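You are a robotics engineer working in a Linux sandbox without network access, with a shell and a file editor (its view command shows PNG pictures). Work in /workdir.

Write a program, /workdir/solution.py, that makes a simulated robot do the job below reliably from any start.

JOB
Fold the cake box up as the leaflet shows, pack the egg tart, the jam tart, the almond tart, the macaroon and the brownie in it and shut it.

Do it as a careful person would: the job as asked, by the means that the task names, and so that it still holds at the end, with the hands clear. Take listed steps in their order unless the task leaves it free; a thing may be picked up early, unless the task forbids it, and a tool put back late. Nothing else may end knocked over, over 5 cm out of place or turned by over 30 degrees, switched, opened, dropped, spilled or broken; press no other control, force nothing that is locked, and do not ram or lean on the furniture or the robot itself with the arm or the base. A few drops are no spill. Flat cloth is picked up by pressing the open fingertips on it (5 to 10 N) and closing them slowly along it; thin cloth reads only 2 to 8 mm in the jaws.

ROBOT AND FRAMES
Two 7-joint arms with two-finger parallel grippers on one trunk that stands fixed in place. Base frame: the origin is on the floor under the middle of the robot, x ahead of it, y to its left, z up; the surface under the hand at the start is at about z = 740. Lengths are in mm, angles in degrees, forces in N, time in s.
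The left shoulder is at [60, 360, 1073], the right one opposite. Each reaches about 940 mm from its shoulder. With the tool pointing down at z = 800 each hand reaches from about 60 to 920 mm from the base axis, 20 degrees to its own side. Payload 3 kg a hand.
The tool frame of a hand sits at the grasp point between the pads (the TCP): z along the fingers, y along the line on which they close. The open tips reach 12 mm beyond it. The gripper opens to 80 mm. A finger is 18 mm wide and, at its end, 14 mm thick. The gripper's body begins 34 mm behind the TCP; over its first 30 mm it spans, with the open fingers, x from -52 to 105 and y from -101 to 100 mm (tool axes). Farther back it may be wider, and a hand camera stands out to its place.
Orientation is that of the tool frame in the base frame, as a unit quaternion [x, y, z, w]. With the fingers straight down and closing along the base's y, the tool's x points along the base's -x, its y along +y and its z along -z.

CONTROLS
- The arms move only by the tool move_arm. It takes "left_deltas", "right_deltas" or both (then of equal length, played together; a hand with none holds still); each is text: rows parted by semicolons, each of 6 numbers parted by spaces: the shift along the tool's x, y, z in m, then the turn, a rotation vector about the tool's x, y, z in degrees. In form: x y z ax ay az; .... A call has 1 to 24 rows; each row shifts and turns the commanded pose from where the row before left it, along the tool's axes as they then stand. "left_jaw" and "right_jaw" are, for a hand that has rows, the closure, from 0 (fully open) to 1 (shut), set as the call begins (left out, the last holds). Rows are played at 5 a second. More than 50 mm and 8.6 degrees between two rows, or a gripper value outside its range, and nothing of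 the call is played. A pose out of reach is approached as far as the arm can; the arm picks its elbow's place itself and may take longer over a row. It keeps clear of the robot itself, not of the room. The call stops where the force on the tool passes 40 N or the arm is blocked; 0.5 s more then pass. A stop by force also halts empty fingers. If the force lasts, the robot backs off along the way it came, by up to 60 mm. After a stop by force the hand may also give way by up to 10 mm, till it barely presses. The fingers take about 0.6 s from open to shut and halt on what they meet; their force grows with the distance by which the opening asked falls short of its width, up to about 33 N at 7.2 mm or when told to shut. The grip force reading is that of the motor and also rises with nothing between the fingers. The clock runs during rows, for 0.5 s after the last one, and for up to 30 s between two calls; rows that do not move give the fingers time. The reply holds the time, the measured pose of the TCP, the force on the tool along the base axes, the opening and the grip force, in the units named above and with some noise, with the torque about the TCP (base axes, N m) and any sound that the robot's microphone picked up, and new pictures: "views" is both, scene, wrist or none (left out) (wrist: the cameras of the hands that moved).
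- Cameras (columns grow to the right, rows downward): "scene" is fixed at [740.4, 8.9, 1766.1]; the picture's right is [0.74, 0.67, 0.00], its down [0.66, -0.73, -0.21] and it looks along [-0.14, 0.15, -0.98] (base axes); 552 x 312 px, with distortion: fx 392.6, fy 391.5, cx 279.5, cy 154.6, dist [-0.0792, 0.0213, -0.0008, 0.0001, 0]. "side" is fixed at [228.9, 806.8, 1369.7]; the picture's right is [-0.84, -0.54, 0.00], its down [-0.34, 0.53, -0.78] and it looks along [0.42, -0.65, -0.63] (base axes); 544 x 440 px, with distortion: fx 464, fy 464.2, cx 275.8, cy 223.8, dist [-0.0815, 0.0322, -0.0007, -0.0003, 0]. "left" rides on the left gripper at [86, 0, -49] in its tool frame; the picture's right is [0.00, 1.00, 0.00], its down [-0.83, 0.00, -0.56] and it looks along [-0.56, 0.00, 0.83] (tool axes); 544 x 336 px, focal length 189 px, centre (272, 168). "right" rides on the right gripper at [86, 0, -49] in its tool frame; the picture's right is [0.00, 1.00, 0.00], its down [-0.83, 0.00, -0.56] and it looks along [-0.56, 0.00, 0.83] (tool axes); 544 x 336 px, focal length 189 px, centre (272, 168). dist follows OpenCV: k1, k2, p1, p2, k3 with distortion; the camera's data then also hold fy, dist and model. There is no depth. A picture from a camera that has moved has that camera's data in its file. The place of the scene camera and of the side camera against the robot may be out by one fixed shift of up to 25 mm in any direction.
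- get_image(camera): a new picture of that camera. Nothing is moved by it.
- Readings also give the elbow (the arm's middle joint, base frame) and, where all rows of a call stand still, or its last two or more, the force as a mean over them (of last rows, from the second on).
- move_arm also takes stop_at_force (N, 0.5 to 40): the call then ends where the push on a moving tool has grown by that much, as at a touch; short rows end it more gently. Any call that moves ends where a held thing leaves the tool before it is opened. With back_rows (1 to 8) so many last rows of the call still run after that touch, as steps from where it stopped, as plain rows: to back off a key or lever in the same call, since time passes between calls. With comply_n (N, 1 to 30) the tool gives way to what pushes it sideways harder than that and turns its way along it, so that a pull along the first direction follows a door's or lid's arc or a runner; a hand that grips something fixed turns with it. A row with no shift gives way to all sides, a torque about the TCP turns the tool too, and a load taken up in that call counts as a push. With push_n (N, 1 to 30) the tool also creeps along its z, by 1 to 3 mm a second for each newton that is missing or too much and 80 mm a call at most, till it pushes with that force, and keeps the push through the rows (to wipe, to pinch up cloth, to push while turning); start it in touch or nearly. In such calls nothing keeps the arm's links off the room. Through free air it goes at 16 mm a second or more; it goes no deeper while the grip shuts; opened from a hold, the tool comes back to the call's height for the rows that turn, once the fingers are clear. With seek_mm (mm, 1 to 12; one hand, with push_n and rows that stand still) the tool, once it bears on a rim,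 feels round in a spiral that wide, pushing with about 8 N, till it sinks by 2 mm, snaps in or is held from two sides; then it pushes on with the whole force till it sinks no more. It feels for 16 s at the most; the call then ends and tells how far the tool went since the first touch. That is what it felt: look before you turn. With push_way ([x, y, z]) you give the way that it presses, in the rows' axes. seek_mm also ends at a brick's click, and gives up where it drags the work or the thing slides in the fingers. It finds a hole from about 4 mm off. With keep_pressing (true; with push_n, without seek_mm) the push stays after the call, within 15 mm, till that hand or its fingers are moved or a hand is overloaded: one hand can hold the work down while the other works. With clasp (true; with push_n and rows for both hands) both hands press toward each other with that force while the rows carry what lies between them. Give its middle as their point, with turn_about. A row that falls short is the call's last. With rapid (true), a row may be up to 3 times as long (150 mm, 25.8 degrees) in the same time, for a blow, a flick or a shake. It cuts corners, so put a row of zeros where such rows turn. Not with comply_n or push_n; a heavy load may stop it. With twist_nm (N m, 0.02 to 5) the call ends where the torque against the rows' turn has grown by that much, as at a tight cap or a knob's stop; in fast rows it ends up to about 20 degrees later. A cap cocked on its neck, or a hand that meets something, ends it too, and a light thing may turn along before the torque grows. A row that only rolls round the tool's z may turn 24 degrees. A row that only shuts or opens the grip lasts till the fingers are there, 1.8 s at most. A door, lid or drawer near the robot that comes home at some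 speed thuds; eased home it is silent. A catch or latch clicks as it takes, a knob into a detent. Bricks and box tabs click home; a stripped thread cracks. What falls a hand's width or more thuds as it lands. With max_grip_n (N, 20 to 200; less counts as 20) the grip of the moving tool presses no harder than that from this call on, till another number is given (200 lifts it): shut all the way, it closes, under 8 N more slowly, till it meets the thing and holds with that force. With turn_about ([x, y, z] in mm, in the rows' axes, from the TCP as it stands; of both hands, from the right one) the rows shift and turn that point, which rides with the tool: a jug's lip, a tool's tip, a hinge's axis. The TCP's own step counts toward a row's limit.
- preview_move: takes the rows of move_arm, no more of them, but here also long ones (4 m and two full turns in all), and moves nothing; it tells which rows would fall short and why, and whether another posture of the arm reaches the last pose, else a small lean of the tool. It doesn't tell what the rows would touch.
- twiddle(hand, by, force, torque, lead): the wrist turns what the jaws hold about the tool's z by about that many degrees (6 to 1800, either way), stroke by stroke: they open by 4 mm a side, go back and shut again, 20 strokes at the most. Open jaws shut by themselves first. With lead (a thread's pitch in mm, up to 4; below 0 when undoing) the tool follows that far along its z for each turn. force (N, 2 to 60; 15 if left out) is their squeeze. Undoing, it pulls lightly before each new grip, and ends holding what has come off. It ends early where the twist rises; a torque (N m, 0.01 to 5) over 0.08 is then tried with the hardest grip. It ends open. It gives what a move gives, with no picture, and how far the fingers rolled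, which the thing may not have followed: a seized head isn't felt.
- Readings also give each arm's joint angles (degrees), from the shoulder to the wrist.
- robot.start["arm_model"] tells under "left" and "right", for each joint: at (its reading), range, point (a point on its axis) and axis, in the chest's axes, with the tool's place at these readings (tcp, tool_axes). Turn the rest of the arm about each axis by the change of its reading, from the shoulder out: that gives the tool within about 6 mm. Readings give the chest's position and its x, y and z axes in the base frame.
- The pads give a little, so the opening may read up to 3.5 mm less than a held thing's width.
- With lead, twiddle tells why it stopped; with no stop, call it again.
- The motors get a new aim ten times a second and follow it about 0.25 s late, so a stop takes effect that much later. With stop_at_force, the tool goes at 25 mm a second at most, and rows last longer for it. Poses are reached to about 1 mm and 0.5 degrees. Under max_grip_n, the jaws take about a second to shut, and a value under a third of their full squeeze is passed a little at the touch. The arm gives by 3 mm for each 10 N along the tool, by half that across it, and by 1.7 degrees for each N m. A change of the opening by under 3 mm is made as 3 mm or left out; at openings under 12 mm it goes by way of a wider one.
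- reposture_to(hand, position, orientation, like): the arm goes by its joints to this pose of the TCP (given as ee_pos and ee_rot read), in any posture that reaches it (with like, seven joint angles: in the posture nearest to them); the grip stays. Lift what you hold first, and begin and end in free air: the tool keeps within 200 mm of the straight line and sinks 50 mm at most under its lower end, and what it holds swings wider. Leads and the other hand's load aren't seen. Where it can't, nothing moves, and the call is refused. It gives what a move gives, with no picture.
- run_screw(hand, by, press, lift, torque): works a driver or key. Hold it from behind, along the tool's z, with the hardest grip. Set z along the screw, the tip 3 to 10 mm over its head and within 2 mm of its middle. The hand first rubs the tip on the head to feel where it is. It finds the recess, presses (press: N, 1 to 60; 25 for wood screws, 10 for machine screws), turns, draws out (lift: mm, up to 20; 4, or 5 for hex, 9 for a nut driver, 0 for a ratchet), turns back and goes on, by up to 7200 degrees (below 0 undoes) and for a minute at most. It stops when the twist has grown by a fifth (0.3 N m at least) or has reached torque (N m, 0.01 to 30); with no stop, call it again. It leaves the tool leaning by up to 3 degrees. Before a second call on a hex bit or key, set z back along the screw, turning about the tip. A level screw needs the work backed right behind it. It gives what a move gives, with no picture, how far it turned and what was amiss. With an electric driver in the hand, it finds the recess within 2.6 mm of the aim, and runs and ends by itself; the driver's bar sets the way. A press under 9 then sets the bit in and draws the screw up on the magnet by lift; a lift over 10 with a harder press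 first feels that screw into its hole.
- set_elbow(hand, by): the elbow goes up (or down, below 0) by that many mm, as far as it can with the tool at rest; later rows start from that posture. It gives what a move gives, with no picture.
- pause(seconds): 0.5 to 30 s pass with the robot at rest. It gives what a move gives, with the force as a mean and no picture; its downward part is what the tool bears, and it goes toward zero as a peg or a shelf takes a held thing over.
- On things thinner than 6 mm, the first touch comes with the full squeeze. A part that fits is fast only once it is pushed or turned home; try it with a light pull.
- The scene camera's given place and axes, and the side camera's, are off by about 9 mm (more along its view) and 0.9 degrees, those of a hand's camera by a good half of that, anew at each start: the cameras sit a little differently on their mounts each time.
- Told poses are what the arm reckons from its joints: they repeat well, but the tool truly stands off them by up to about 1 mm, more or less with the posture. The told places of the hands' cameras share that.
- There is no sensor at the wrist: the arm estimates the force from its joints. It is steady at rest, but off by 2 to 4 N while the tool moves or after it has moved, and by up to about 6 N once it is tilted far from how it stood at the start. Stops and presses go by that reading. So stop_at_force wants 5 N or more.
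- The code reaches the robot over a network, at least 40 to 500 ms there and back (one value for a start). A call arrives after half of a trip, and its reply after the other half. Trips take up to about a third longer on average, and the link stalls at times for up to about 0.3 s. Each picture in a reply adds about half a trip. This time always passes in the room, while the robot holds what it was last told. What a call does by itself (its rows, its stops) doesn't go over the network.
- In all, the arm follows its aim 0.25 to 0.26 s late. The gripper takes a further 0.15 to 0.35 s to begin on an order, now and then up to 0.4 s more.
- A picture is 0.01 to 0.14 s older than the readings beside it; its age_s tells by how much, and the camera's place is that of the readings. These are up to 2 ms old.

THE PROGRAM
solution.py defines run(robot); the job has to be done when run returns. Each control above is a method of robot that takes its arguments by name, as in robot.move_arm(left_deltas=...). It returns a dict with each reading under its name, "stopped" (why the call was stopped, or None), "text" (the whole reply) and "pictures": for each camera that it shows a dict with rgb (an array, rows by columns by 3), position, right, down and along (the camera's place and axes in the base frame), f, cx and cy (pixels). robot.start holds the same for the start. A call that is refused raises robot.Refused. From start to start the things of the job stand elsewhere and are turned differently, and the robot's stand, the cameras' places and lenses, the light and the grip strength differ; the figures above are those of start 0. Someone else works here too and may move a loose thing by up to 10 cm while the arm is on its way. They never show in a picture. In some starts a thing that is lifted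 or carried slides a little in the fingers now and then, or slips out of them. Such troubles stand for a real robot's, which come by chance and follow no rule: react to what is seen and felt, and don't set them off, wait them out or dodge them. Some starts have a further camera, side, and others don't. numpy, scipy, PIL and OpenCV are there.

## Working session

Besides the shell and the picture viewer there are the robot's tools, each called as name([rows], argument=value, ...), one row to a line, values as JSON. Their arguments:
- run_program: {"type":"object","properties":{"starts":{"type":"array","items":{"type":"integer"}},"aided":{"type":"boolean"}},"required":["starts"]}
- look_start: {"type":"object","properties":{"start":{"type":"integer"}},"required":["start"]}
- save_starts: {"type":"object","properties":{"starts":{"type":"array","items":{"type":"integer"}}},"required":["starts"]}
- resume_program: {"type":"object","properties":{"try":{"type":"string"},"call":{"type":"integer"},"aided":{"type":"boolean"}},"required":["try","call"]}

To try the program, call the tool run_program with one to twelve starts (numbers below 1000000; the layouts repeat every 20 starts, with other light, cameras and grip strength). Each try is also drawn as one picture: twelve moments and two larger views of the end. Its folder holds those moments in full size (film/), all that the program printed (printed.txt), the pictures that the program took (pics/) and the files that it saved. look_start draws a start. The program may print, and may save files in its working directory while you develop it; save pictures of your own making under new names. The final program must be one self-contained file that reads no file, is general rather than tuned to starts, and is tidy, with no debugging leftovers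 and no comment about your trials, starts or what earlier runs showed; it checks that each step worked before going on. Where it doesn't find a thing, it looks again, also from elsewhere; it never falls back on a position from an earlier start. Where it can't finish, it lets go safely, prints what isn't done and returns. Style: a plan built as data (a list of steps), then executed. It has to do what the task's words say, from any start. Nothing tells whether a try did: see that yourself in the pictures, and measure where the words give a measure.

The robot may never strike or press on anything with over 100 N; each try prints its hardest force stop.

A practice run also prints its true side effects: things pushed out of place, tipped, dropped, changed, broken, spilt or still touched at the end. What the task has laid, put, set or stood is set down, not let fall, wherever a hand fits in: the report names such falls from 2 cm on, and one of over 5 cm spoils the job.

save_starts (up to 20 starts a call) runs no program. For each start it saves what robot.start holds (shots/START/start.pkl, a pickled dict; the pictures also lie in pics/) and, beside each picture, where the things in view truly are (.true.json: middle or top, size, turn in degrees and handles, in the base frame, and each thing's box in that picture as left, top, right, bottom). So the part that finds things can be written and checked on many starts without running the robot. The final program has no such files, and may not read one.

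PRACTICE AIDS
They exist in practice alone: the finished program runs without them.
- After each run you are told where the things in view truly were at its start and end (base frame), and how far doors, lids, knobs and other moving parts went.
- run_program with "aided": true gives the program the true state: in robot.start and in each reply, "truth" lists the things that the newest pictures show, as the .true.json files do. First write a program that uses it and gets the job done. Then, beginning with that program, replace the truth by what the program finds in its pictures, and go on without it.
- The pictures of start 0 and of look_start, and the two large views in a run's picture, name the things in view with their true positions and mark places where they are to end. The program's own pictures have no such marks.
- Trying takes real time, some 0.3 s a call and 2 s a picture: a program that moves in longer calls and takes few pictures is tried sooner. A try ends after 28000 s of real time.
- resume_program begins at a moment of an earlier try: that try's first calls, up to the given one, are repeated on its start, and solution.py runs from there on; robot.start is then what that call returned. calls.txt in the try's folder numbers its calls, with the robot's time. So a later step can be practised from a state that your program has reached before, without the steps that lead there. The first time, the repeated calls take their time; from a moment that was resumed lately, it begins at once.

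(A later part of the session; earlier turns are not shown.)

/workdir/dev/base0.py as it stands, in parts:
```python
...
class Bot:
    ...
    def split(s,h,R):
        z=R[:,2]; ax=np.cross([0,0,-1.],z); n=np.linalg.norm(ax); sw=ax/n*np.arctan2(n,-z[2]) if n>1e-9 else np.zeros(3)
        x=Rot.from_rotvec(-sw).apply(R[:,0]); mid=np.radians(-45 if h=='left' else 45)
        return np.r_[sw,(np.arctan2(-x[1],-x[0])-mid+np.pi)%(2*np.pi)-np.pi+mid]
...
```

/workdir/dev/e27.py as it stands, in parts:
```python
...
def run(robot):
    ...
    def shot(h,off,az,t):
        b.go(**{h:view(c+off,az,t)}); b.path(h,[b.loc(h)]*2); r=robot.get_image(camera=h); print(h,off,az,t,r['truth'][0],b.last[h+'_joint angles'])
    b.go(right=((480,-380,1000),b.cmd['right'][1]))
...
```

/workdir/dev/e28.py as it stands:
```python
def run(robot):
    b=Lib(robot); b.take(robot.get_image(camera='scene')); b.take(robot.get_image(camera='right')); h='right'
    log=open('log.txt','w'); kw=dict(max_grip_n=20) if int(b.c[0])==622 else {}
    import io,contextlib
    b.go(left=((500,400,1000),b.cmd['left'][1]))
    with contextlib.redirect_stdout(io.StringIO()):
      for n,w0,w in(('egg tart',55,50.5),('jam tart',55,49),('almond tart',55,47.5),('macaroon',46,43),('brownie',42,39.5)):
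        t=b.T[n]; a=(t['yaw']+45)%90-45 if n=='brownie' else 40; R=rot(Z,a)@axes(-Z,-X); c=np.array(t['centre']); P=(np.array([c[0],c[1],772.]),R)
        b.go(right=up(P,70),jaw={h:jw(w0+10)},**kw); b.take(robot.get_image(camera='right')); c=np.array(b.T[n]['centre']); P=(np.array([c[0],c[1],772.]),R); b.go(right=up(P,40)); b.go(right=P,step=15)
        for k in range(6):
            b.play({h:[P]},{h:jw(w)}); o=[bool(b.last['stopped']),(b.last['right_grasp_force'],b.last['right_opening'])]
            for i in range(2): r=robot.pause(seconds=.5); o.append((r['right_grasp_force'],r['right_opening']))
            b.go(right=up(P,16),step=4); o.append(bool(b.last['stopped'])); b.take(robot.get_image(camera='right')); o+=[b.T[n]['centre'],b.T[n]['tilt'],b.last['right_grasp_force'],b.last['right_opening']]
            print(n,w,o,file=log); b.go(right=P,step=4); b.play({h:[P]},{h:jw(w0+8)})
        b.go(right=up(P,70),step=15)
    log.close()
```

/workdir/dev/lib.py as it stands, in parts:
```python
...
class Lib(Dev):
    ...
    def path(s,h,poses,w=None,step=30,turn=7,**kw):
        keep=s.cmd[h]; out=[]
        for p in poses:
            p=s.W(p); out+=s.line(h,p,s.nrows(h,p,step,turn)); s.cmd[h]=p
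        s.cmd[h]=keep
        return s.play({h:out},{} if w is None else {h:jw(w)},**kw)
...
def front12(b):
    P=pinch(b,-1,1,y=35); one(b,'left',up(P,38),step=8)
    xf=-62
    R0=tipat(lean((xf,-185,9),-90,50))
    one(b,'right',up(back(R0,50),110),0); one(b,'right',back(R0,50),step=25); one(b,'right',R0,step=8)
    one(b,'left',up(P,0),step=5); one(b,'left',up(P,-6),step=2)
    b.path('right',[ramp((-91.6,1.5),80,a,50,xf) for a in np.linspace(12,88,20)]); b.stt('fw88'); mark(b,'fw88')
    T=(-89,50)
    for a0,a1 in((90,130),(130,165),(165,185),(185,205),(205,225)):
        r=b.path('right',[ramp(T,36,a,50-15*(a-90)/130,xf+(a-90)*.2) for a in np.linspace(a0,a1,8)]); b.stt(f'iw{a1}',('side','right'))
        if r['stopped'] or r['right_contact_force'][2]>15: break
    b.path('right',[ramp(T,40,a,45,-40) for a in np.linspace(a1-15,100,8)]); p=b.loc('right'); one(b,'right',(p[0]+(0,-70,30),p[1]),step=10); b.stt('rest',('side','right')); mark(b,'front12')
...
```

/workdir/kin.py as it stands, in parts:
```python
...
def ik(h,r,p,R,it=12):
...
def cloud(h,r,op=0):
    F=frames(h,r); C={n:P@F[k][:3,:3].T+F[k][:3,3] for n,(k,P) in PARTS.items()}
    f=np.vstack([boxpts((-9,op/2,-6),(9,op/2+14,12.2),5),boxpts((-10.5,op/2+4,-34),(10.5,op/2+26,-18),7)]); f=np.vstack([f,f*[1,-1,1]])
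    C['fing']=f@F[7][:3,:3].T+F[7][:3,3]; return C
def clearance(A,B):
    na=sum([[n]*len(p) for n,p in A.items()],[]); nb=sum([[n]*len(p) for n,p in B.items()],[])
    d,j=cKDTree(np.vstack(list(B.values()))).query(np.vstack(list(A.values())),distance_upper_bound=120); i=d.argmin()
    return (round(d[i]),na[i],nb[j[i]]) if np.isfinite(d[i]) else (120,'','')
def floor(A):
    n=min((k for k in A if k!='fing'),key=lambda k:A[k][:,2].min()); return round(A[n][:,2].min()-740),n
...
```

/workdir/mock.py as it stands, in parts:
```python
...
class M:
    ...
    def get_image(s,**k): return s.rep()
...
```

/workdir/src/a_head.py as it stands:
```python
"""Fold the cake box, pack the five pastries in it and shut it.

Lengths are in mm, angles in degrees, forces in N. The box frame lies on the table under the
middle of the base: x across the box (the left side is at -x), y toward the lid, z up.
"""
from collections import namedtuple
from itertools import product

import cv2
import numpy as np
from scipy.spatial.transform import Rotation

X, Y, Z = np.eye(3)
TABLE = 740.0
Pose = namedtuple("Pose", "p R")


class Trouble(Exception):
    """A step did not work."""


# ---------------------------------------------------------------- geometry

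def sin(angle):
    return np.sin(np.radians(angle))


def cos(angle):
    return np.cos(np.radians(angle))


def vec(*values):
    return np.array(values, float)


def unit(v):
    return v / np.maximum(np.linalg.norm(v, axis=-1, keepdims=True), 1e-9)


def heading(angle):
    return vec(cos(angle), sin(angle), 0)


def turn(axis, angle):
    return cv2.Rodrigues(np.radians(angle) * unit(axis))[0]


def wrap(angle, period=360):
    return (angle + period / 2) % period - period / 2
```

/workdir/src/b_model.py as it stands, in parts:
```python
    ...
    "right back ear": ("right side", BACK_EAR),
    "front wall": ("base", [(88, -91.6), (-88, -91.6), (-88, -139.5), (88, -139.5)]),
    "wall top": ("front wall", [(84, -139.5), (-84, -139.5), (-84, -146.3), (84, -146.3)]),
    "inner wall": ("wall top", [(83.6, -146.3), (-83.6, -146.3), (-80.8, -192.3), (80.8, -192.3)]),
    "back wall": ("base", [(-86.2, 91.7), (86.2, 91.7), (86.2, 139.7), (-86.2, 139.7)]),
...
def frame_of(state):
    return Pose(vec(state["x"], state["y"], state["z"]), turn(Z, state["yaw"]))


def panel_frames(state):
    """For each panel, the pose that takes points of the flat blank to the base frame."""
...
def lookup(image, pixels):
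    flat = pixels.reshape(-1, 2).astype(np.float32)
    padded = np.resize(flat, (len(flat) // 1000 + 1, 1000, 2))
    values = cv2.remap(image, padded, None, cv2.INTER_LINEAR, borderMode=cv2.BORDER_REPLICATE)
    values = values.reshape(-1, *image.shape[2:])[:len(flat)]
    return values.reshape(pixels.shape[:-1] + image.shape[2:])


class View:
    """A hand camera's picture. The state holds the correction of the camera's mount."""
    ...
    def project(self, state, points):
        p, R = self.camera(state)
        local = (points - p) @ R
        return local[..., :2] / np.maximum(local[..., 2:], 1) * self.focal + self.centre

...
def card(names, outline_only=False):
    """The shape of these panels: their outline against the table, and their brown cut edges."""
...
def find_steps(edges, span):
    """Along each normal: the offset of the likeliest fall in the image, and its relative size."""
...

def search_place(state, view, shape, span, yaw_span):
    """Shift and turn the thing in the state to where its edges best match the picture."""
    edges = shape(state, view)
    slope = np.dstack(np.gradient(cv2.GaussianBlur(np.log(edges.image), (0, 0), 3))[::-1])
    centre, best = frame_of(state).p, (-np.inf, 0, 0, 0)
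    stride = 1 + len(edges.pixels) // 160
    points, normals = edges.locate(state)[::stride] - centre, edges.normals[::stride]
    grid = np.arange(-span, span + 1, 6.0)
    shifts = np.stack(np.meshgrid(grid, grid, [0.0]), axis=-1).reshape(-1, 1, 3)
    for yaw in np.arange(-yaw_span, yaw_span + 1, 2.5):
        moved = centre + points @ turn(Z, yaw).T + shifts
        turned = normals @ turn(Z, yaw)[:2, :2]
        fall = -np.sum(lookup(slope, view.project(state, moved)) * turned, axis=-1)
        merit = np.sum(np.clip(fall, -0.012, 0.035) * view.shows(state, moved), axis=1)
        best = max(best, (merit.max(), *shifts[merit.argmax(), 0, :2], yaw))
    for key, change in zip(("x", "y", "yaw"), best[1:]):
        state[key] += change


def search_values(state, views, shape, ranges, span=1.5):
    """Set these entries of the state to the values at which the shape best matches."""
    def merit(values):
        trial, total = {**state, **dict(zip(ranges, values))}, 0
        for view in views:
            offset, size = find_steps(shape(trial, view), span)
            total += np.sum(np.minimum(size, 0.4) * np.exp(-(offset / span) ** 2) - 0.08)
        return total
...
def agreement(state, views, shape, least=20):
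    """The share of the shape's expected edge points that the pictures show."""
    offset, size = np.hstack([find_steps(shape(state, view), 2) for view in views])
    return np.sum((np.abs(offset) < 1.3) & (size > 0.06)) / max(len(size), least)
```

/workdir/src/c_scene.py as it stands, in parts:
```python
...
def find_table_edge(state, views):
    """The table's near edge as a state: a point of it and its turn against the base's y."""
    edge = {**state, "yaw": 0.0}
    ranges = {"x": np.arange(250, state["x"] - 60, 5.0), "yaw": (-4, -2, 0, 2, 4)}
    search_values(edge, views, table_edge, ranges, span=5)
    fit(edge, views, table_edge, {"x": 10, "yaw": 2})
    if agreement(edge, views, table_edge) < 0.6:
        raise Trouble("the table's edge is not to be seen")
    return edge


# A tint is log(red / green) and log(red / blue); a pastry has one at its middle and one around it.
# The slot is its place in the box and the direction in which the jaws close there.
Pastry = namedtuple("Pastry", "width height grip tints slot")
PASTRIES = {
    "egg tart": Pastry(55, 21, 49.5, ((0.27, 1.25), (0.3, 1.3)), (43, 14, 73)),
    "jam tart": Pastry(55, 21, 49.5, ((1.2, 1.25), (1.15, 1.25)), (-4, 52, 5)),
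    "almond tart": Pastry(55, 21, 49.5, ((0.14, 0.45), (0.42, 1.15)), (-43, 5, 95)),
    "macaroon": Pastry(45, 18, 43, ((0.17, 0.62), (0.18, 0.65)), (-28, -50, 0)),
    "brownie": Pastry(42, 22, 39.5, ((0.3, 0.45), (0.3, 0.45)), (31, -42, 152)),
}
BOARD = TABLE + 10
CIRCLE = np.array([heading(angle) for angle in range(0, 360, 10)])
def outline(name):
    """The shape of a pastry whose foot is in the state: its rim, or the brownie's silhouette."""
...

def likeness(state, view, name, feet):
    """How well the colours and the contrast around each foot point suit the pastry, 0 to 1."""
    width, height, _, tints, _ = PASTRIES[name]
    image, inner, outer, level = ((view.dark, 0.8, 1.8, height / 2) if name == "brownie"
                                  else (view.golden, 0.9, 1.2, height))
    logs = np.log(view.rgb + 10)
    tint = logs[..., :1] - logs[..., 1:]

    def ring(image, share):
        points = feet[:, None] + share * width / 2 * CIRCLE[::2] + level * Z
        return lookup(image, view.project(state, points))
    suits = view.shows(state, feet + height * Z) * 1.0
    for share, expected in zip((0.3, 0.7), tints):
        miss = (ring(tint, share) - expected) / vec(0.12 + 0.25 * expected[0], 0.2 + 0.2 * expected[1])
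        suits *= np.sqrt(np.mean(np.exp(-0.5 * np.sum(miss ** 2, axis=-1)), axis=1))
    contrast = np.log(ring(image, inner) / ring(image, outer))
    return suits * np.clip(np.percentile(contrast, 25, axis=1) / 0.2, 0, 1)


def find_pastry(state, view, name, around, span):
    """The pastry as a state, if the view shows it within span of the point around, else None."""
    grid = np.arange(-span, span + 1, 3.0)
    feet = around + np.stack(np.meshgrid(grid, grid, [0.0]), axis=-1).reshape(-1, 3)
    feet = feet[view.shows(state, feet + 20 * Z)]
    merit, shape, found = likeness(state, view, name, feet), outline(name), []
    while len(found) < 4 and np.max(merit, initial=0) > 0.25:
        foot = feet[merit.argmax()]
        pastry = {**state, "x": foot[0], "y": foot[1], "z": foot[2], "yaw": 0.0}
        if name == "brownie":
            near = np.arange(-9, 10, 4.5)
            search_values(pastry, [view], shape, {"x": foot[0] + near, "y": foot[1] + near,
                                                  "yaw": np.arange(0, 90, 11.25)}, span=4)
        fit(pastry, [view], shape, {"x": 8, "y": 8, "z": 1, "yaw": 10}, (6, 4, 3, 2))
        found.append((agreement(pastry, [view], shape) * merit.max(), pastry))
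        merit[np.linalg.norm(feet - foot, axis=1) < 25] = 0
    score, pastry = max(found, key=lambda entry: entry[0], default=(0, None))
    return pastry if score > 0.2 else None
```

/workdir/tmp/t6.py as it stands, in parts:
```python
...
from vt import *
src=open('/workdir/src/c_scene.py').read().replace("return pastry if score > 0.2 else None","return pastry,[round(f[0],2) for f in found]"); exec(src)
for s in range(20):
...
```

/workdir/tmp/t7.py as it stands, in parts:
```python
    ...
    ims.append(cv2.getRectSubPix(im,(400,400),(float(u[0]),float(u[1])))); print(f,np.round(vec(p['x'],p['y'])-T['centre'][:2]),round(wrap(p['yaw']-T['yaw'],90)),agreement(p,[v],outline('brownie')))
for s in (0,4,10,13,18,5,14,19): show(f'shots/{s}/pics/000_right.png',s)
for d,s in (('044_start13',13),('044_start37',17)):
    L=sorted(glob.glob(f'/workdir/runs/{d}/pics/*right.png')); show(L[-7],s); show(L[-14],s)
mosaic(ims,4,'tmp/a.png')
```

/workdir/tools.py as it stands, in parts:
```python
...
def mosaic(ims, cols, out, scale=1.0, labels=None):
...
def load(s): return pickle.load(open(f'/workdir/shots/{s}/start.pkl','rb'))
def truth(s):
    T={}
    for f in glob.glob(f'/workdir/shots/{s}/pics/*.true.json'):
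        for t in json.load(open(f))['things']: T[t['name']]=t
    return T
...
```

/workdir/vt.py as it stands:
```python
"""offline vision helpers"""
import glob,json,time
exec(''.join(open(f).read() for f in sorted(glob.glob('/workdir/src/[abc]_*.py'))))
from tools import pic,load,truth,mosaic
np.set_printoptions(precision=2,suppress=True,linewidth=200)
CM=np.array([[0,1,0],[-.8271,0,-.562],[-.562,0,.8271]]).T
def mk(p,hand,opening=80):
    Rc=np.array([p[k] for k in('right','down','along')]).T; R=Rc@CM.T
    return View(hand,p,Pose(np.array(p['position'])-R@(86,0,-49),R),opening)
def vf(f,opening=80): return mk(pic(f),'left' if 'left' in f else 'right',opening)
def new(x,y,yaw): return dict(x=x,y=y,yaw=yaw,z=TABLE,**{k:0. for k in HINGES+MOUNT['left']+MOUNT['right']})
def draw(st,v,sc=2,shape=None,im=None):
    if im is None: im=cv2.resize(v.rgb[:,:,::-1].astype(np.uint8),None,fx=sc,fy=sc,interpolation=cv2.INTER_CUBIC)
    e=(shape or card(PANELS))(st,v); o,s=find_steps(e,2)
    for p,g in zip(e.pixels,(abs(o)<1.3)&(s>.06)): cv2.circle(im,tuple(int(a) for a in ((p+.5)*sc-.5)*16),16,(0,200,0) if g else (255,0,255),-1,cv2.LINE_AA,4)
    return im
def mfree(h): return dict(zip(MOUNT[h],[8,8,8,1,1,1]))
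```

```bash
cd /workdir; cat > tmp/t6b.py <<'E'
import sys; sys.path.insert(0,'/workdir')
from vt import *
src=open('/workdir/src/c_scene.py').read().replace("return pastry if score > 0.2 else None","return found"); exec(src)
ims=[]
for s in range(20):
    T=truth(s); v=vf(f'shots/{s}/pics/000_right.png'); st=new(0,0,0); n='brownie'; im=None; o=[]
    for sc,p in find_pastry(st,v,n,vec(620,-120,BOARD),270):
        off,size=find_steps(outline(n)(p,v),2)
        o.append(f"{np.round(vec(p['x'],p['y'])-T[n]['centre'][:2])} {sc:.2f} step{np.percentile(size*(abs(off)<1.3),30) if len(size) else 0:.2f} |"); im=draw(p,v,1,outline(n),im)
    print(s,*o); ims.append(im)
mosaic([ims[k] for k in (5,8,10,11,12,14)],3,'tmp/a.png')
E
python3 tmp/t6b.py
```

```text
0 [-4. -6.] 0.96 step0.40 | [-164.  -87.] 0.40 step0.01 | [-197.  -80.] 0.26 step0.00 | [-166.   16.] 0.40 step0.00 |
1 [2. 5.] 0.74 step0.26 | [-117.   83.] 0.49 step0.02 | [-157.   33.] 0.35 step0.00 | [-127.   65.] 0.48 step0.02 |
2 [-1.  2.] 0.97 step0.37 | [-122.   53.] 0.58 step0.08 | [-194.  -59.] 0.39 step-0.00 | [-159.   18.] 0.43 step0.02 |
3 [ 2. -2.] 0.99 step0.36 | [-132.   39.] 0.54 step0.00 | [-142.    5.] 0.36 step0.00 | [-185.   12.] 0.55 step0.05 |
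4 [-1.  1.] 0.96 step0.28 | [-126.   61.] 0.42 step-0.00 | [-210.   71.] 0.37 step0.01 | [-40. -11.] 0.61 step0.25 |
5 [-3. -1.] 0.95 step0.37 | [-122.   53.] 0.70 step0.16 | [-3. -1.] 0.87 step0.38 | [-85.   7.] 0.31 step0.00 |
6 [ 0. -3.] 0.98 step0.31 | [-111.   59.] 0.60 step0.04 | [-193.   27.] 0.35 step0.00 | [-215.  -38.] 0.25 step0.00 |
7 [8. 8.] 0.99 step0.34 | [-111.   88.] 0.65 step0.07 | [-212.   70.] 0.45 step0.00 | [-111.   63.] 0.67 step0.18 |
8 [-4.  0.] 0.70 step0.13 | [-134.   64.] 0.63 step0.06 | [-58.  84.] 0.56 step0.09 | [-195.   85.] 0.32 step-0.00 |
9 [-3. -7.] 0.91 step0.21 | [-132.   46.] 0.56 step0.00 | [-43. -20.] 0.35 step0.00 | [-195.   43.] 0.37 step0.00 |
10 [-190.  -64.] 0.51 step0.02 | [ 2. -2.] 0.61 step0.04 | [-115.   47.] 0.44 step0.00 | [-40. -14.] 0.53 step0.06 |
11 [ 0. -3.] 0.93 step0.25 | [-134.   42.] 0.44 step0.00 | [ 0. -3.] 0.80 step0.24 | [ -54. -320.] 0.46 step0.02 |
12 [139. -63.] 0.31 step0.00 | [190.   7.] 0.31 step0.00 | [ 179. -297.] 0.33 step0.04 | [180.   6.] 0.19 step0.04 |
13 [1. 8.] 0.99 step0.31 | [-154.   32.] 0.38 step0.00 | [-128.   52.] 0.55 step0.03 | [-143.  -65.] 0.22 step0.00 |
14 [0. 2.] 0.78 step0.24 | [123.  90.] 0.56 step0.04 | [71. 88.] 0.63 step0.09 | [128. -40.] 0.51 step0.10 |
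15 [15. 12.] 0.82 step0.36 | [-160.    8.] 0.20 step0.00 | [-104.   75.] 0.58 step0.08 | [16. 20.] 0.39 step-0.00 |
16 [-5.  2.] 0.96 step0.24 | [-198.   -1.] 0.48 step0.00 | [-127.   79.] 0.63 step0.07 | [-116.   47.] 0.53 step0.03 |
17 [2. 1.] 0.84 step0.27 | [-116.   63.] 0.61 step0.00 | [-195.   12.] 0.32 step0.00 | [-187.   79.] 0.48 step0.03 |
18 [7. 2.] 0.98 step0.30 | [10. -8.] 0.37 step0.00 | [141.  53.] 0.42 step0.00 | [ 89. -57.] 0.34 step0.00 |
19 [-0.  7.] 0.92 step0.34 | [-171.  -89.] 0.32 step0.03 | [-169.   19.] 0.53 step0.07 | [-136.   53.] 0.37 step0.00 |
```

View /workdir/tmp/a.png

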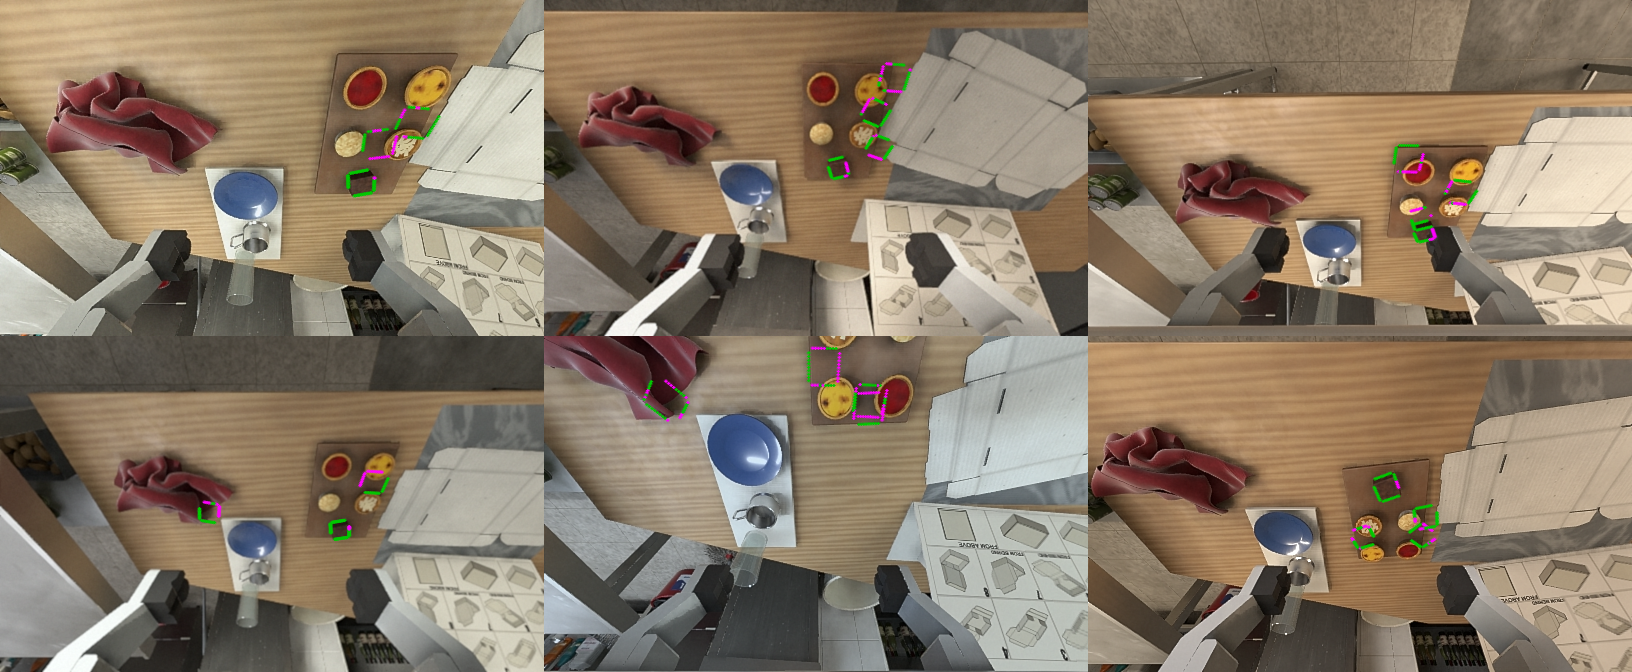

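```bash
cd /workdir; python3 - <<'E'
s=open('src/c_scene.py').read()
s=s.replace("""        found.append((agreement(pastry, [view], shape) * merit.max(), pastry))
""","""        suits = likeness(state, view, name, frame_of(pastry).p[None])[0]
        found.append((suits * agreement(pastry, [view], shape) ** 2, pastry))
""")
open('src/c_scene.py','w').write(s)
E
python3 tmp/t6.py | sed 's/[()]//g' | sed -E 's/\[[ -]*[0-9]{1,2}\. +[-]?[0-9]{1,2}\.\]//g'
cat > tmp/t8.py <<'E'
import sys; sys.path.insert(0,'/workdir')
from vt import *
ims=[]
for s in (4,7,12,15):
    fs=[f for f in sorted(glob.glob(f'runs/041_start{s}/pics/*.png')) if 'left' in f or 'right' in f]; V=[vf(f) for f in fs]
    T=truth(s)['cake box']; st=new(*T['centre'][:2],T['yaw']); sh=card(PANELS,True)
    fit(st,V[:1],sh,dict(x=20,y=20,yaw=5,**mfree('left')),(12,8,4))
    fit(st,V,sh,dict(x=20,y=20,yaw=5,**mfree('left'),**mfree('right')),(16,12,8,4,2,2))
    for W in ([V[3]],[V[4]],[V[7]],[V[3],V[4],V[7]]):
        t0=time.time()
        try: e=find_table_edge(st,W); print(s,round(e['x'],1),round(e['yaw'],2),round(agreement(e,W,table_edge),2),round(time.time()-t0,1))
        except Trouble as t: print(s,t)
    ims+=[draw(e,V[k],1,table_edge) for k in (3,4,7)]
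mosaic(ims,3,'tmp/a.png')
E
python3 tmp/t8.py
```

```text
0 [0.37, 0.26] [0.53] [0.74] [0.96, 0.1] [0.91, 0.13] yaw-1 1.2
1 [0.45, 0.25] [0.79] [0.8] [0.96] [0.55, 0.21] yaw-0 1.2
2 [0.88, 0.26] [0.89] [0.84] [0.96] [0.95, 0.31] yaw0 1.3
3 [0.31, 0.21] [0.55] [0.74, 0.09] [0.9, 0.09] [0.99, 0.08] yaw0 1.2
4 [0.74] [0.77] [0.73] [0.95, 0.06] [0.93, 0.14] yaw-7 1.3
5 [0.92, 0.19] [0.92] [0.7] [0.83] [0.91, 0.91] yaw-2 1.2
6 [0.93, 0.27] [0.74] [0.83] [0.94, 0.0] [0.97, 0.25] yaw-1 1.3
7 [0.9] [0.83] [0.6] [0.93] [0.97, 0.52] yaw-1 1.3
8 [0.84, 0.27] [0.8] [0.78] [0.97, 0.08] [-134.   64.][0.42, 0.38] yaw-37 1.3
9 [0.92] [0.88] [0.67] [0.9] [0.83, 0.32] yaw-9 1.1
10 [0.82, 0.28] [0.64] [0.83] [0.97] [0.4, 0.23] yaw7 1.1
11 [0.73] [0.85] [0.56] [0.9] [0.87, 0.82] yaw-3 1.3
12 [0.8] [0.91] None [0.14] [ 179. -297.][0.13, 0.09] yaw28 1.1
13 [0.79] [0.79] [0.73] [0.94, 0.1] [0.98, 0.05] yaw-2 1.1
14 [0.64, 0.36] [0.57] [0.88] [0.96, 0.05] [0.58, 0.23] yaw0 1.2
15 [0.46, 0.13] [0.43] [0.35] [0.96, 0.08] [0.67, 0.31] yaw-3 1.2
16 [0.88, 0.25] [0.68] [0.8] [0.96] [0.94, 0.25] yaw-5 1.2
17 [0.9, 0.22] [0.86] [0.75] [0.92] [0.72, 0.38] yaw-2 1.3
18 [0.55, 0.25] [0.2] [0.78] [0.97, 0.01] [0.97, 0.17] yaw0 1.0
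19 [0.67, 0.29] [0.8] [0.78, 0.0] [0.98, 0.08] [0.89, 0.07] yaw-2 1.2
4 441.8 0.06 1.0 0.2
4 441.4 -0.11 1.0 0.2
4 444.2 -0.05 1.0 0.2
4 441.7 -0.01 0.78 0.5
7 493.8 0.18 1.0 0.2
7 493.4 -0.07 1.0 0.2
7 494.0 -0.14 1.0 0.2
7 493.8 0.02 1.0 0.6
12 341.9 0.1 1.0 0.2
12 341.8 -0.07 1.0 0.1
12 341.7 -0.01 1.0 0.1
12 341.7 -0.02 1.0 0.4
15 391.7 0.34 1.0 0.2
15 390.9 0.04 1.0 0.2
15 390.5 0.03 1.0 0.2
15 390.8 0.03 1.0 0.5
```

View /workdir/tmp/a.png

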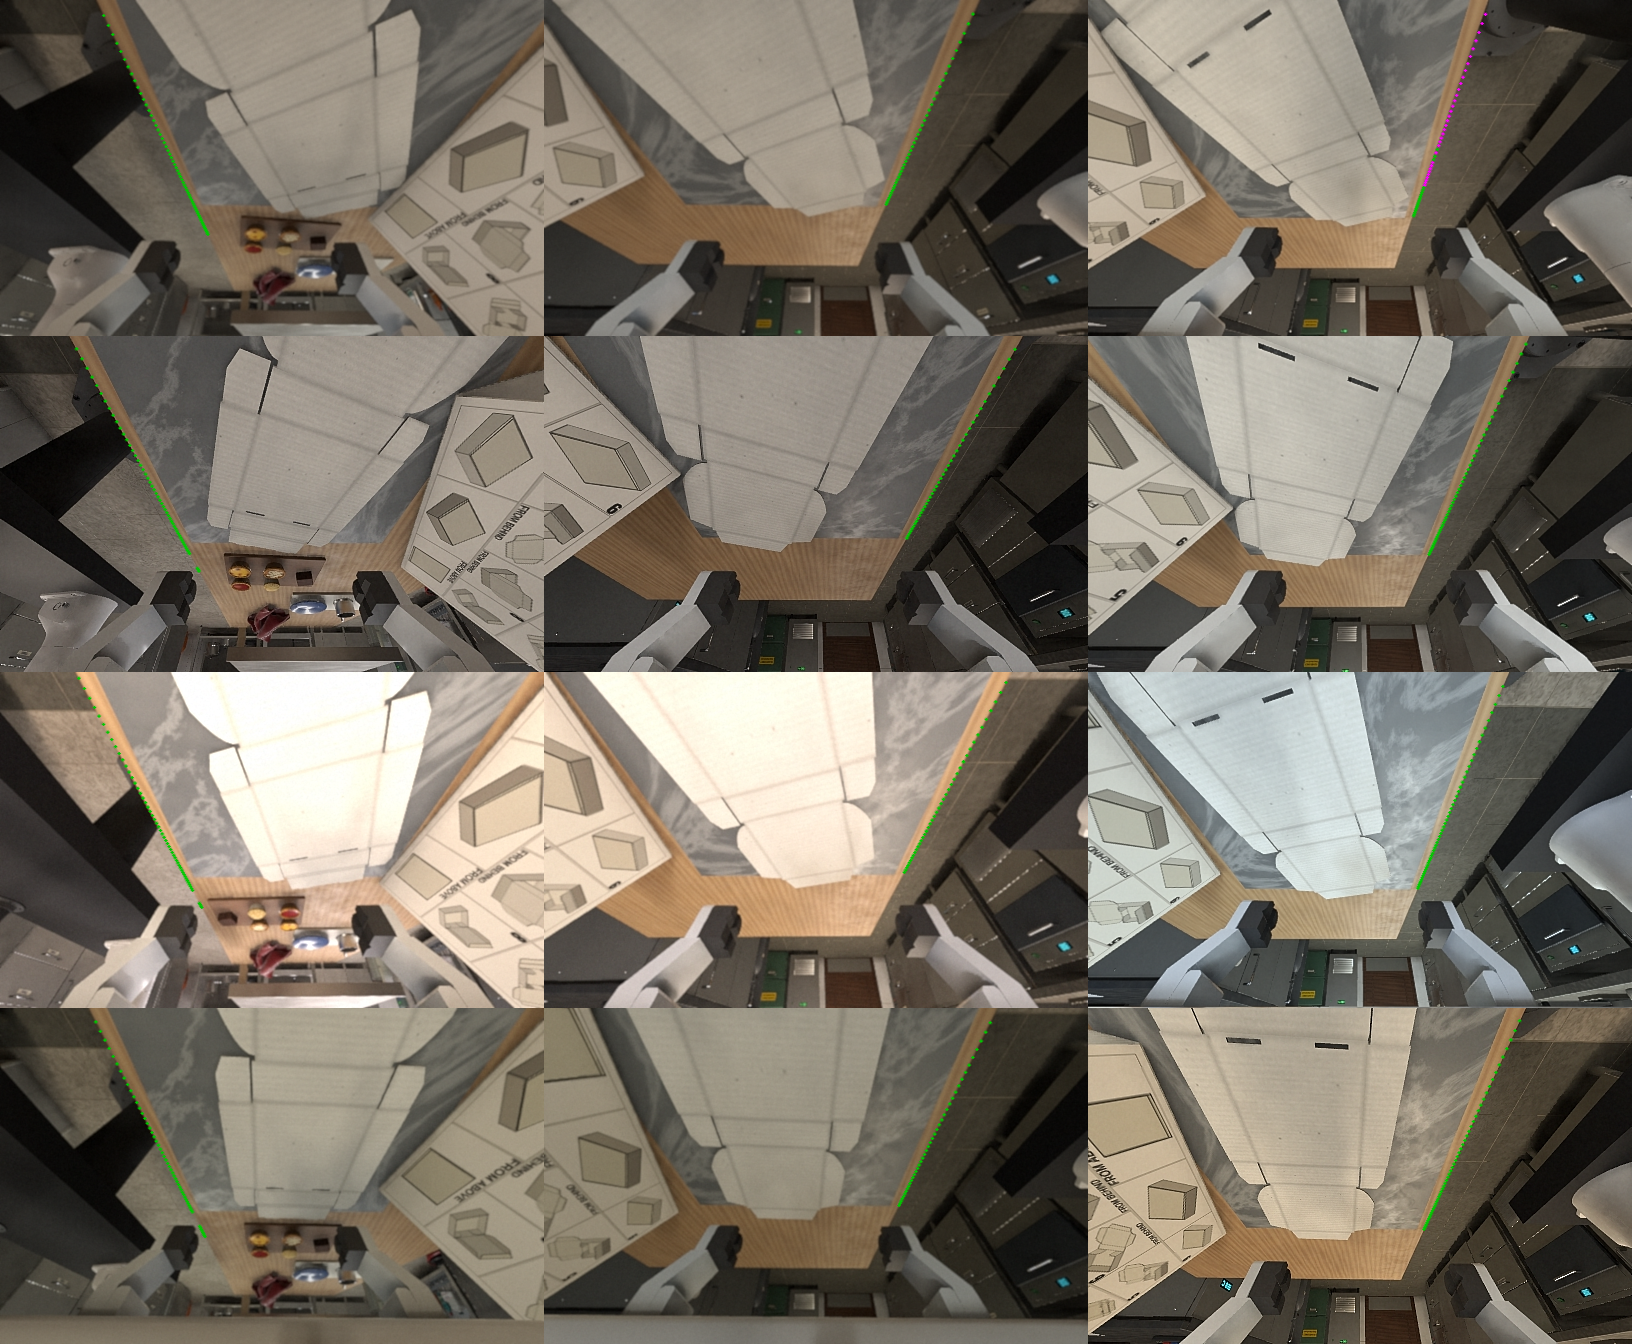

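```bash
cd /workdir; for d in runs/02[89]* runs/03* runs/04*; do echo $d $(stat -c %y $d/solution.py | cut -c12-19) $(stat -c %y $d/printed.txt | cut -c12-19) $(tail -1 $d/calls.txt) $(ls $d/pics/*.png | wc -l); done
```

```text
runs/028_start10 22:22:24 22:27:17 231 312.4 s get_image 14
runs/029_start10 22:28:26 22:35:35 281 385.0 s get_image 20
runs/030_start10 01:30:38 01:44:25 268 365.0 s get_image 18
runs/031_start10 01:47:29 01:58:35 176 283.1 s get_image 30
runs/032_start10 02:02:56 02:17:10 261 409.4 s get_image 40
runs/033_start10 02:23:31 02:39:37 352 535.8 s get_image 28
runs/034_start10 02:44:06 02:47:28 304 471.3 s get_image 18
runs/035_start10 02:49:48 03:03:56 446 673.1 s get_image 26
runs/036_start10 03:07:56 03:21:58 508 750.0 s get_image 33
runs/037_start10 03:23:26 03:26:15 500 739.3 s get_image 24
runs/038_start10 03:27:43 03:29:24 502 739.3 s get_image 24
runs/039_start10 03:30:55 03:33:00 502 739.3 s get_image 25
runs/040_start10 05:36:31 06:03:21 518 841.9 s get_image 12
runs/041_start12 06:07:23 06:08:13 28 38.9 s get_image 13
runs/041_start15 06:07:22 06:08:17 28 43.9 s get_image 13
runs/041_start4 06:07:22 06:08:16 28 42.6 s get_image 13
runs/041_start7 06:07:23 06:08:13 28 40.6 s get_image 13
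runs/042_start13 06:14:41 06:19:00 169 212.4 s move_arm 41
runs/042_start17 06:14:42 06:17:36 154 178.4 s move_arm 38
runs/042_start3 06:14:41 06:16:01 159 235.8 s move_arm 39
runs/043_start3 06:20:59 06:27:56 170 240.0 s get_image 22
runs/044_start13 06:29:44 06:29:44 239 277.3 s move_arm 42
runs/044_start37 06:29:44 06:29:45 239 229.0 s move_arm 42
```

```bash
cd /workdir; python3 - <<'E'
s=open('src/c_scene.py').read()
i=s.index('def likeness'); j=s.index('def find_pastry')
s=s[:i]+'''def ring(state, view, image, centres, radius):
    return lookup(image, view.project(state, centres[:, None] + radius * CIRCLE[::2]))


def colour_match(state, view, name, feet):
    """How well the colours above each foot point suit the pastry, from 0 to 1."""
    width, height, _, tints, _ = PASTRIES[name]
    logs, tops = np.log(view.rgb + 10), feet + height * Z
    match = np.ones(len(feet))
    for share, tint in zip((0.15, 0.35), tints):
        miss = ring(state, view, logs[..., :1] - logs[..., 1:], tops, share * width) - tint
        miss /= 0.12 + 0.25 * tint[0], 0.2 + 0.2 * tint[1]
        match *= np.sqrt(np.mean(np.exp(-0.5 * np.sum(miss ** 2, axis=-1)), axis=1))
    if name == "brownie":
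        darkness = np.median(ring(state, view, view.dark, tops, 0.25 * width), axis=1)
        match *= np.clip(np.log(darkness / np.median(view.dark)) / 0.3 - 0.7, 0, 1)
    return match


def likeness(state, view, name, feet):
    """The colour match, weighed by how well a thing of that size stands out all round."""
    width, height = PASTRIES[name][:2]
    image, inner, outer, level = ((view.dark, 0.4, 0.9, height / 2) if name == "brownie"
                                  else (view.golden, 0.45, 0.6, height))
    inside, outside = (ring(state, view, image, feet + level * Z, share * width)
                       for share in (inner, outer))
    contrast = np.clip(np.percentile(np.log(inside / outside), 25, axis=1) / 0.2, 0, 1)
    return contrast * colour_match(state, view, name, feet)


'''+s[j:]
s=s.replace("(43, 14, 73)","(-43, 5, 160)").replace("(-4, 52, 5)","(40, 14, 203)").replace("(-43, 5, 95)","(-6, 53, 278)").replace("(-28, -50, 0)","(-28, -49, 248)").replace("(31, -42, 152)","(32, -44, 240)")
s=s.replace("its place in the box and the direction in which the jaws close there.","its place in the box, with the heading of the hand's camera that leaves the fingers room.")
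s=s.replace('''    """The table's near edge as a state: a point of it and its turn against the base's y."""''','''    """The base x of the table's near edge."""''').replace('''        raise Trouble("the table's edge is not to be seen")
    return edge
''','''        raise Trouble("the table's edge is not to be seen")
    return edge["x"]
''')
open('src/c_scene.py','w').write(s)
E
cat > src/d_arms.py <<'E'

# ---------------------------------------------------------------- the arms

TIP, FINGER, PAD = 12.2, 14.0, 17.8  # tips beyond the TCP, a finger's thickness, a pad's height
SIDE_OF = {"left": 1, "right": -1}
SHOULDER = {hand: vec(60, 360 * side, TABLE) for hand, side in SIDE_OF.items()}


def attitude(camera, toward=X, lean=0):
    """The tool pointing down with its camera to one side, the wrist leaning toward another."""
    z = -(sin(lean) * toward + cos(lean) * Z)
    x = unit(camera - z * (camera @ z))
    return np.stack([x, np.cross(z, x), z], axis=1)


def tips_at(point, R):
    return Pose(point - TIP * R[:, 2], R)


def shifted(pose, by):
    return Pose(pose.p + by, pose.R)


def drawn_back(pose, distance):
    return shifted(pose, -distance * pose.R[:, 2])


def swung(pose, pivot, axis, angle):
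    R = turn(axis, angle)
    return Pose(pivot + R @ (pose.p - pivot), R @ pose.R)


def swing_and_twist(hand, R):
    """The tool's lean as a rotation vector, and its turn within the range that the wrist has."""
    swing = unit(np.cross(-Z, R[:, 2])) * np.degrees(np.arccos(np.clip(-R[2, 2], -1, 1)))
    x = Rotation.from_rotvec(-swing, degrees=True).apply(R[:, 0])
    middle = -45 * SIDE_OF[hand]
    return np.r_[swing, middle + wrap(np.degrees(np.arctan2(-x[1], -x[0])) - middle)]


def between(hand, start, end, step, swivel):
    """Evenly spaced poses from start to end, at most step mm and swivel degrees apart."""
    a, b = swing_and_twist(hand, start.R), swing_and_twist(hand, end.R)
    count = max(np.linalg.norm(end.p - start.p) / step, np.linalg.norm(b - a) / swivel, 1)
    poses = []
    for share in np.linspace(0, 1, int(np.ceil(count - 1e-6)) + 1)[1:]:
        angles = a + share * (b - a)
        R = Rotation.from_rotvec(angles[:3], degrees=True).as_matrix() @ turn(Z, angles[3])
        poses.append(Pose(start.p + share * (end.p - start.p), R @ attitude(-X)))
    return poses


def row(start, end):
    rotation = Rotation.from_matrix(start.R.T @ end.R).as_rotvec(degrees=True)
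    return " ".join(f"{v:.6f}" for v in (*(start.R.T @ (end.p - start.p) / 1000), *rotation))


class Arms:
    """Moves the hands through poses in the base frame and keeps track of what they were told."""

    def __init__(self, robot):
        self.robot, self.reply = robot, robot.start
        self.aim = {hand: self.measured(hand) for hand in SIDE_OF}

    def measured(self, hand):
        return Pose(vec(*self.reply[f"{hand}_ee_pos"]),
                    Rotation.from_quat(self.reply[f"{hand}_ee_rot"]).as_matrix())

    def opening(self, hand):
        return self.reply[f"{hand}_opening"]

    def push(self, hand):
        return self.reply[f"{hand}_contact_force"][2]

    def view(self, hand):
        self.reply = self.robot.get_image(camera=hand)
        return View(hand, self.reply["pictures"][hand], self.measured(hand), self.opening(hand))

    def move(self, hand, poses, opening=None, step=35, swivel=7):
        jaw = {} if opening is None else {f"{hand}_jaw": float(np.clip(1 - opening / 80, 0, 1))}
        interruptions = 0
        while poses:
            poses = [pose for start, end in zip([self.aim[hand], *poses], poses)
                     for pose in between(hand, start, end, step, swivel)]
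            played, poses = poses[:24], poses[24:]
            rows = "; ".join(map(row, [self.aim[hand], *played], played))
            self.reply = self.robot.move_arm(**{f"{hand}_deltas": rows}, **jaw)
            stopped, short = self.reply["stopped"], "out of reach" in self.reply["text"]
            self.aim[hand] = self.measured(hand) if stopped or short else played[-1]
            if stopped and "held thing" in stopped and interruptions < 4:
                # Soft food sets this stop off too; a picture later tells whether it is still held.
                here, interruptions = self.aim[hand], interruptions + 1
                gaps = [np.linalg.norm(p - here.p) + 100 * np.linalg.norm(R - here.R) for p, R in played]
                poses = played[int(np.argmin(gaps)):] + poses
            elif stopped or short:
                raise Trouble(f"the {hand} arm stopped: {stopped or 'out of reach'}")

E
cat > src/e_poses.py <<'E'

# ---------------------------------------------------------------- hand poses in the box frame

# A flap is folded with the hand as a fork: the inner finger stands on the parent panel and pins it,
# the outer one hooks under the flap and drives it over as the jaws close and the wrist leans in.
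# Card springs back by about two fifths, so each crease is bent past where it is to rest.
Fold = namedtuple("Fold", "hinge inward length camera stand leans")
SIDE_LEANS = ((20, -2), (30, -2), (45, 6), (58, 12), (70, 16), (80, 20), (90, 23), (100, 26),
              (110, 28), (130, 26), (150, 21), (160, 15))
WIDE_LEANS = ((30, -2), (45, 2), (60, 7), (75, 13), (90, 19), (105, 23), (115, 24), (130, 24),
              (150, 20), (160, 14.7), (170, 7.8), (178, 1.8))
FOLDS = {
    "left side": Fold(vec(-86.5, 0, 0), X, 48, Y, 41, SIDE_LEANS),
    "right side": Fold(vec(86.5, 55, 0), -X, 48, Y, 41, SIDE_LEANS),
    "left lid wing": Fold(vec(-82.1, 240, 0), X, 40, -Y, 50, WIDE_LEANS),
    "right lid wing": Fold(vec(82.1, 240, 0), -X, 40, -Y, 50, WIDE_LEANS),
    "lid flap": Fold(vec(20, 312, 0), -Y, 40, -X, 50, WIDE_LEANS),
}
FRONT_HINGE, BACK_HINGE = vec(0, -91.6, HALF_CARD), vec(0, 91.7, HALF_CARD)
WALL, PINCH_HEIGHT, CLEAR_HEIGHT = 48.0, 41.0, 115.0


def fork_setting(fold, angle):
    """The lean and the opening at which the outer finger holds the flap at this angle."""
    lean = np.interp(angle, *zip(*fold.leans))
    heel, slope = FINGER * (lean > 0), angle - lean
    stand = fold.stand + heel
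    rise = PAD * (slope < 90) + stand * sin(lean) + HALF_CARD * (cos(lean) + cos(slope))
    contact = min(fold.length, rise / sin(slope))
    return lean, stand * cos(lean) + contact * cos(slope) + HALF_CARD * (sin(slope) - sin(lean)) - heel


def fork(fold, lean, opening):
    """The inner finger standing on the parent panel."""
    heel = FINGER * (lean > 0)
    across = cos(lean) * fold.inward - sin(lean) * Z
    foot = fold.hinge + (fold.stand + heel) * fold.inward + 2 * HALF_CARD * Z
    return tips_at(foot - (opening / 2 + heel) * across, attitude(fold.camera, fold.inward, lean))


def hook(fold, corner, lean):
    """The open hand with the upper corner of its outer pad at this point."""
    R = attitude(fold.camera, fold.inward, lean)
    return tips_at(corner + 40 * (cos(lean) * fold.inward - sin(lean) * Z) + PAD * R[:, 2], R)


def at_ear(side, end, angle, gap=0):
    """Shut fingers on the outer face of an ear that stands at this angle."""
    along = vec(-side * sin(angle), end * cos(angle), 0)
    outward = vec(side * cos(angle), end * sin(angle), 0)
    offset = HALF_CARD + gap + np.abs(outward) @ (16, 9, 0)
    R = attitude(end * Y, end * Y, np.interp(angle, (0, 150), (10, 25)))
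    return tips_at(vec(86.5 * side, 88.2 * end, 30) + 36 * along + offset * outward, R)


def under_panel(end, pivot, elevation, reach, lean):
    """Shut fingers, leaning out, on the outer face of a panel at the front (-1) or back (1)."""
    R = attitude(-end * Y, end * Y, lean)
    along = vec(0, end * cos(elevation), sin(elevation))
    outward = vec(0, end * sin(elevation), -cos(elevation))
    return tips_at(pivot + reach * along + (HALF_CARD + 9 * abs(outward @ R[:, 0])) * outward, R)


def lid_hinge(wall):
    return BACK_HINGE + WALL * vec(0, cos(wall), sin(wall))


def lid_sweep(x, keys):
    """Poses on the lid's outer face; a key is the back wall's angle, the lid's elevation,
    the distance from the lid's hinge and the hand's lean."""
    def pose(wall, elevation, reach, lean):
        return under_panel(1, lid_hinge(wall) + x * X, elevation, reach, lean)
    poses = [pose(*keys[0])]
    for a, b in zip(keys, keys[1:]):
        count = 2 + int(np.linalg.norm(pose(*a).p - pose(*b).p) / 12)
        poses += [pose(*key) for key in np.linspace(a, b, count + 1)[1:]]
    return poses


def inside_lid(point, wall, elevation):
    """Where the middle of a fingertip is that rests on this point of the lid's inner face."""
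    along, inward = vec(0, cos(elevation), sin(elevation)), vec(0, -sin(elevation), cos(elevation))
    return (lid_hinge(wall) + point[0] * X + (point[1] - BACK_HINGE[1] - WALL) * along
            + (HALF_CARD + 9 * sin(elevation)) * inward)


def astride_front(inner_y, z, opening):
    """The jaws astride the front wall, with the inner pad's lower edge at this place."""
    return tips_at(vec(0, inner_y - opening / 2, z), attitude(X))


def on_inner_wall(wall, elevation):
    """The y and z of the inner pad as it bears on the inner wall's outer face."""
    def along(angle):
        return vec(0, -cos(angle), sin(angle))
    point = (FRONT_HINGE + WALL * along(wall) + 6.8 * along((wall + elevation) / 2 + 17)
             + 38 * along(elevation) + HALF_CARD * along(elevation - 90))
    return point[1] - FINGER * np.clip((180 - elevation) / 40, 0, 1), point[2]

E
cat > src/f_job.py <<'E'

# ---------------------------------------------------------------- the job

PLACE = {"x": 8, "y": 8, "yaw": 3}
FRONT = ["front wall", "wall top", "inner wall"]
LID = ["back wall", "lid", "left lid wing", "right lid wing", "lid flap"]
SPRING_BACK = 0.575

# crease: (how far it is bent at first, how far at most, lowest, wanted and highest angle of rest)
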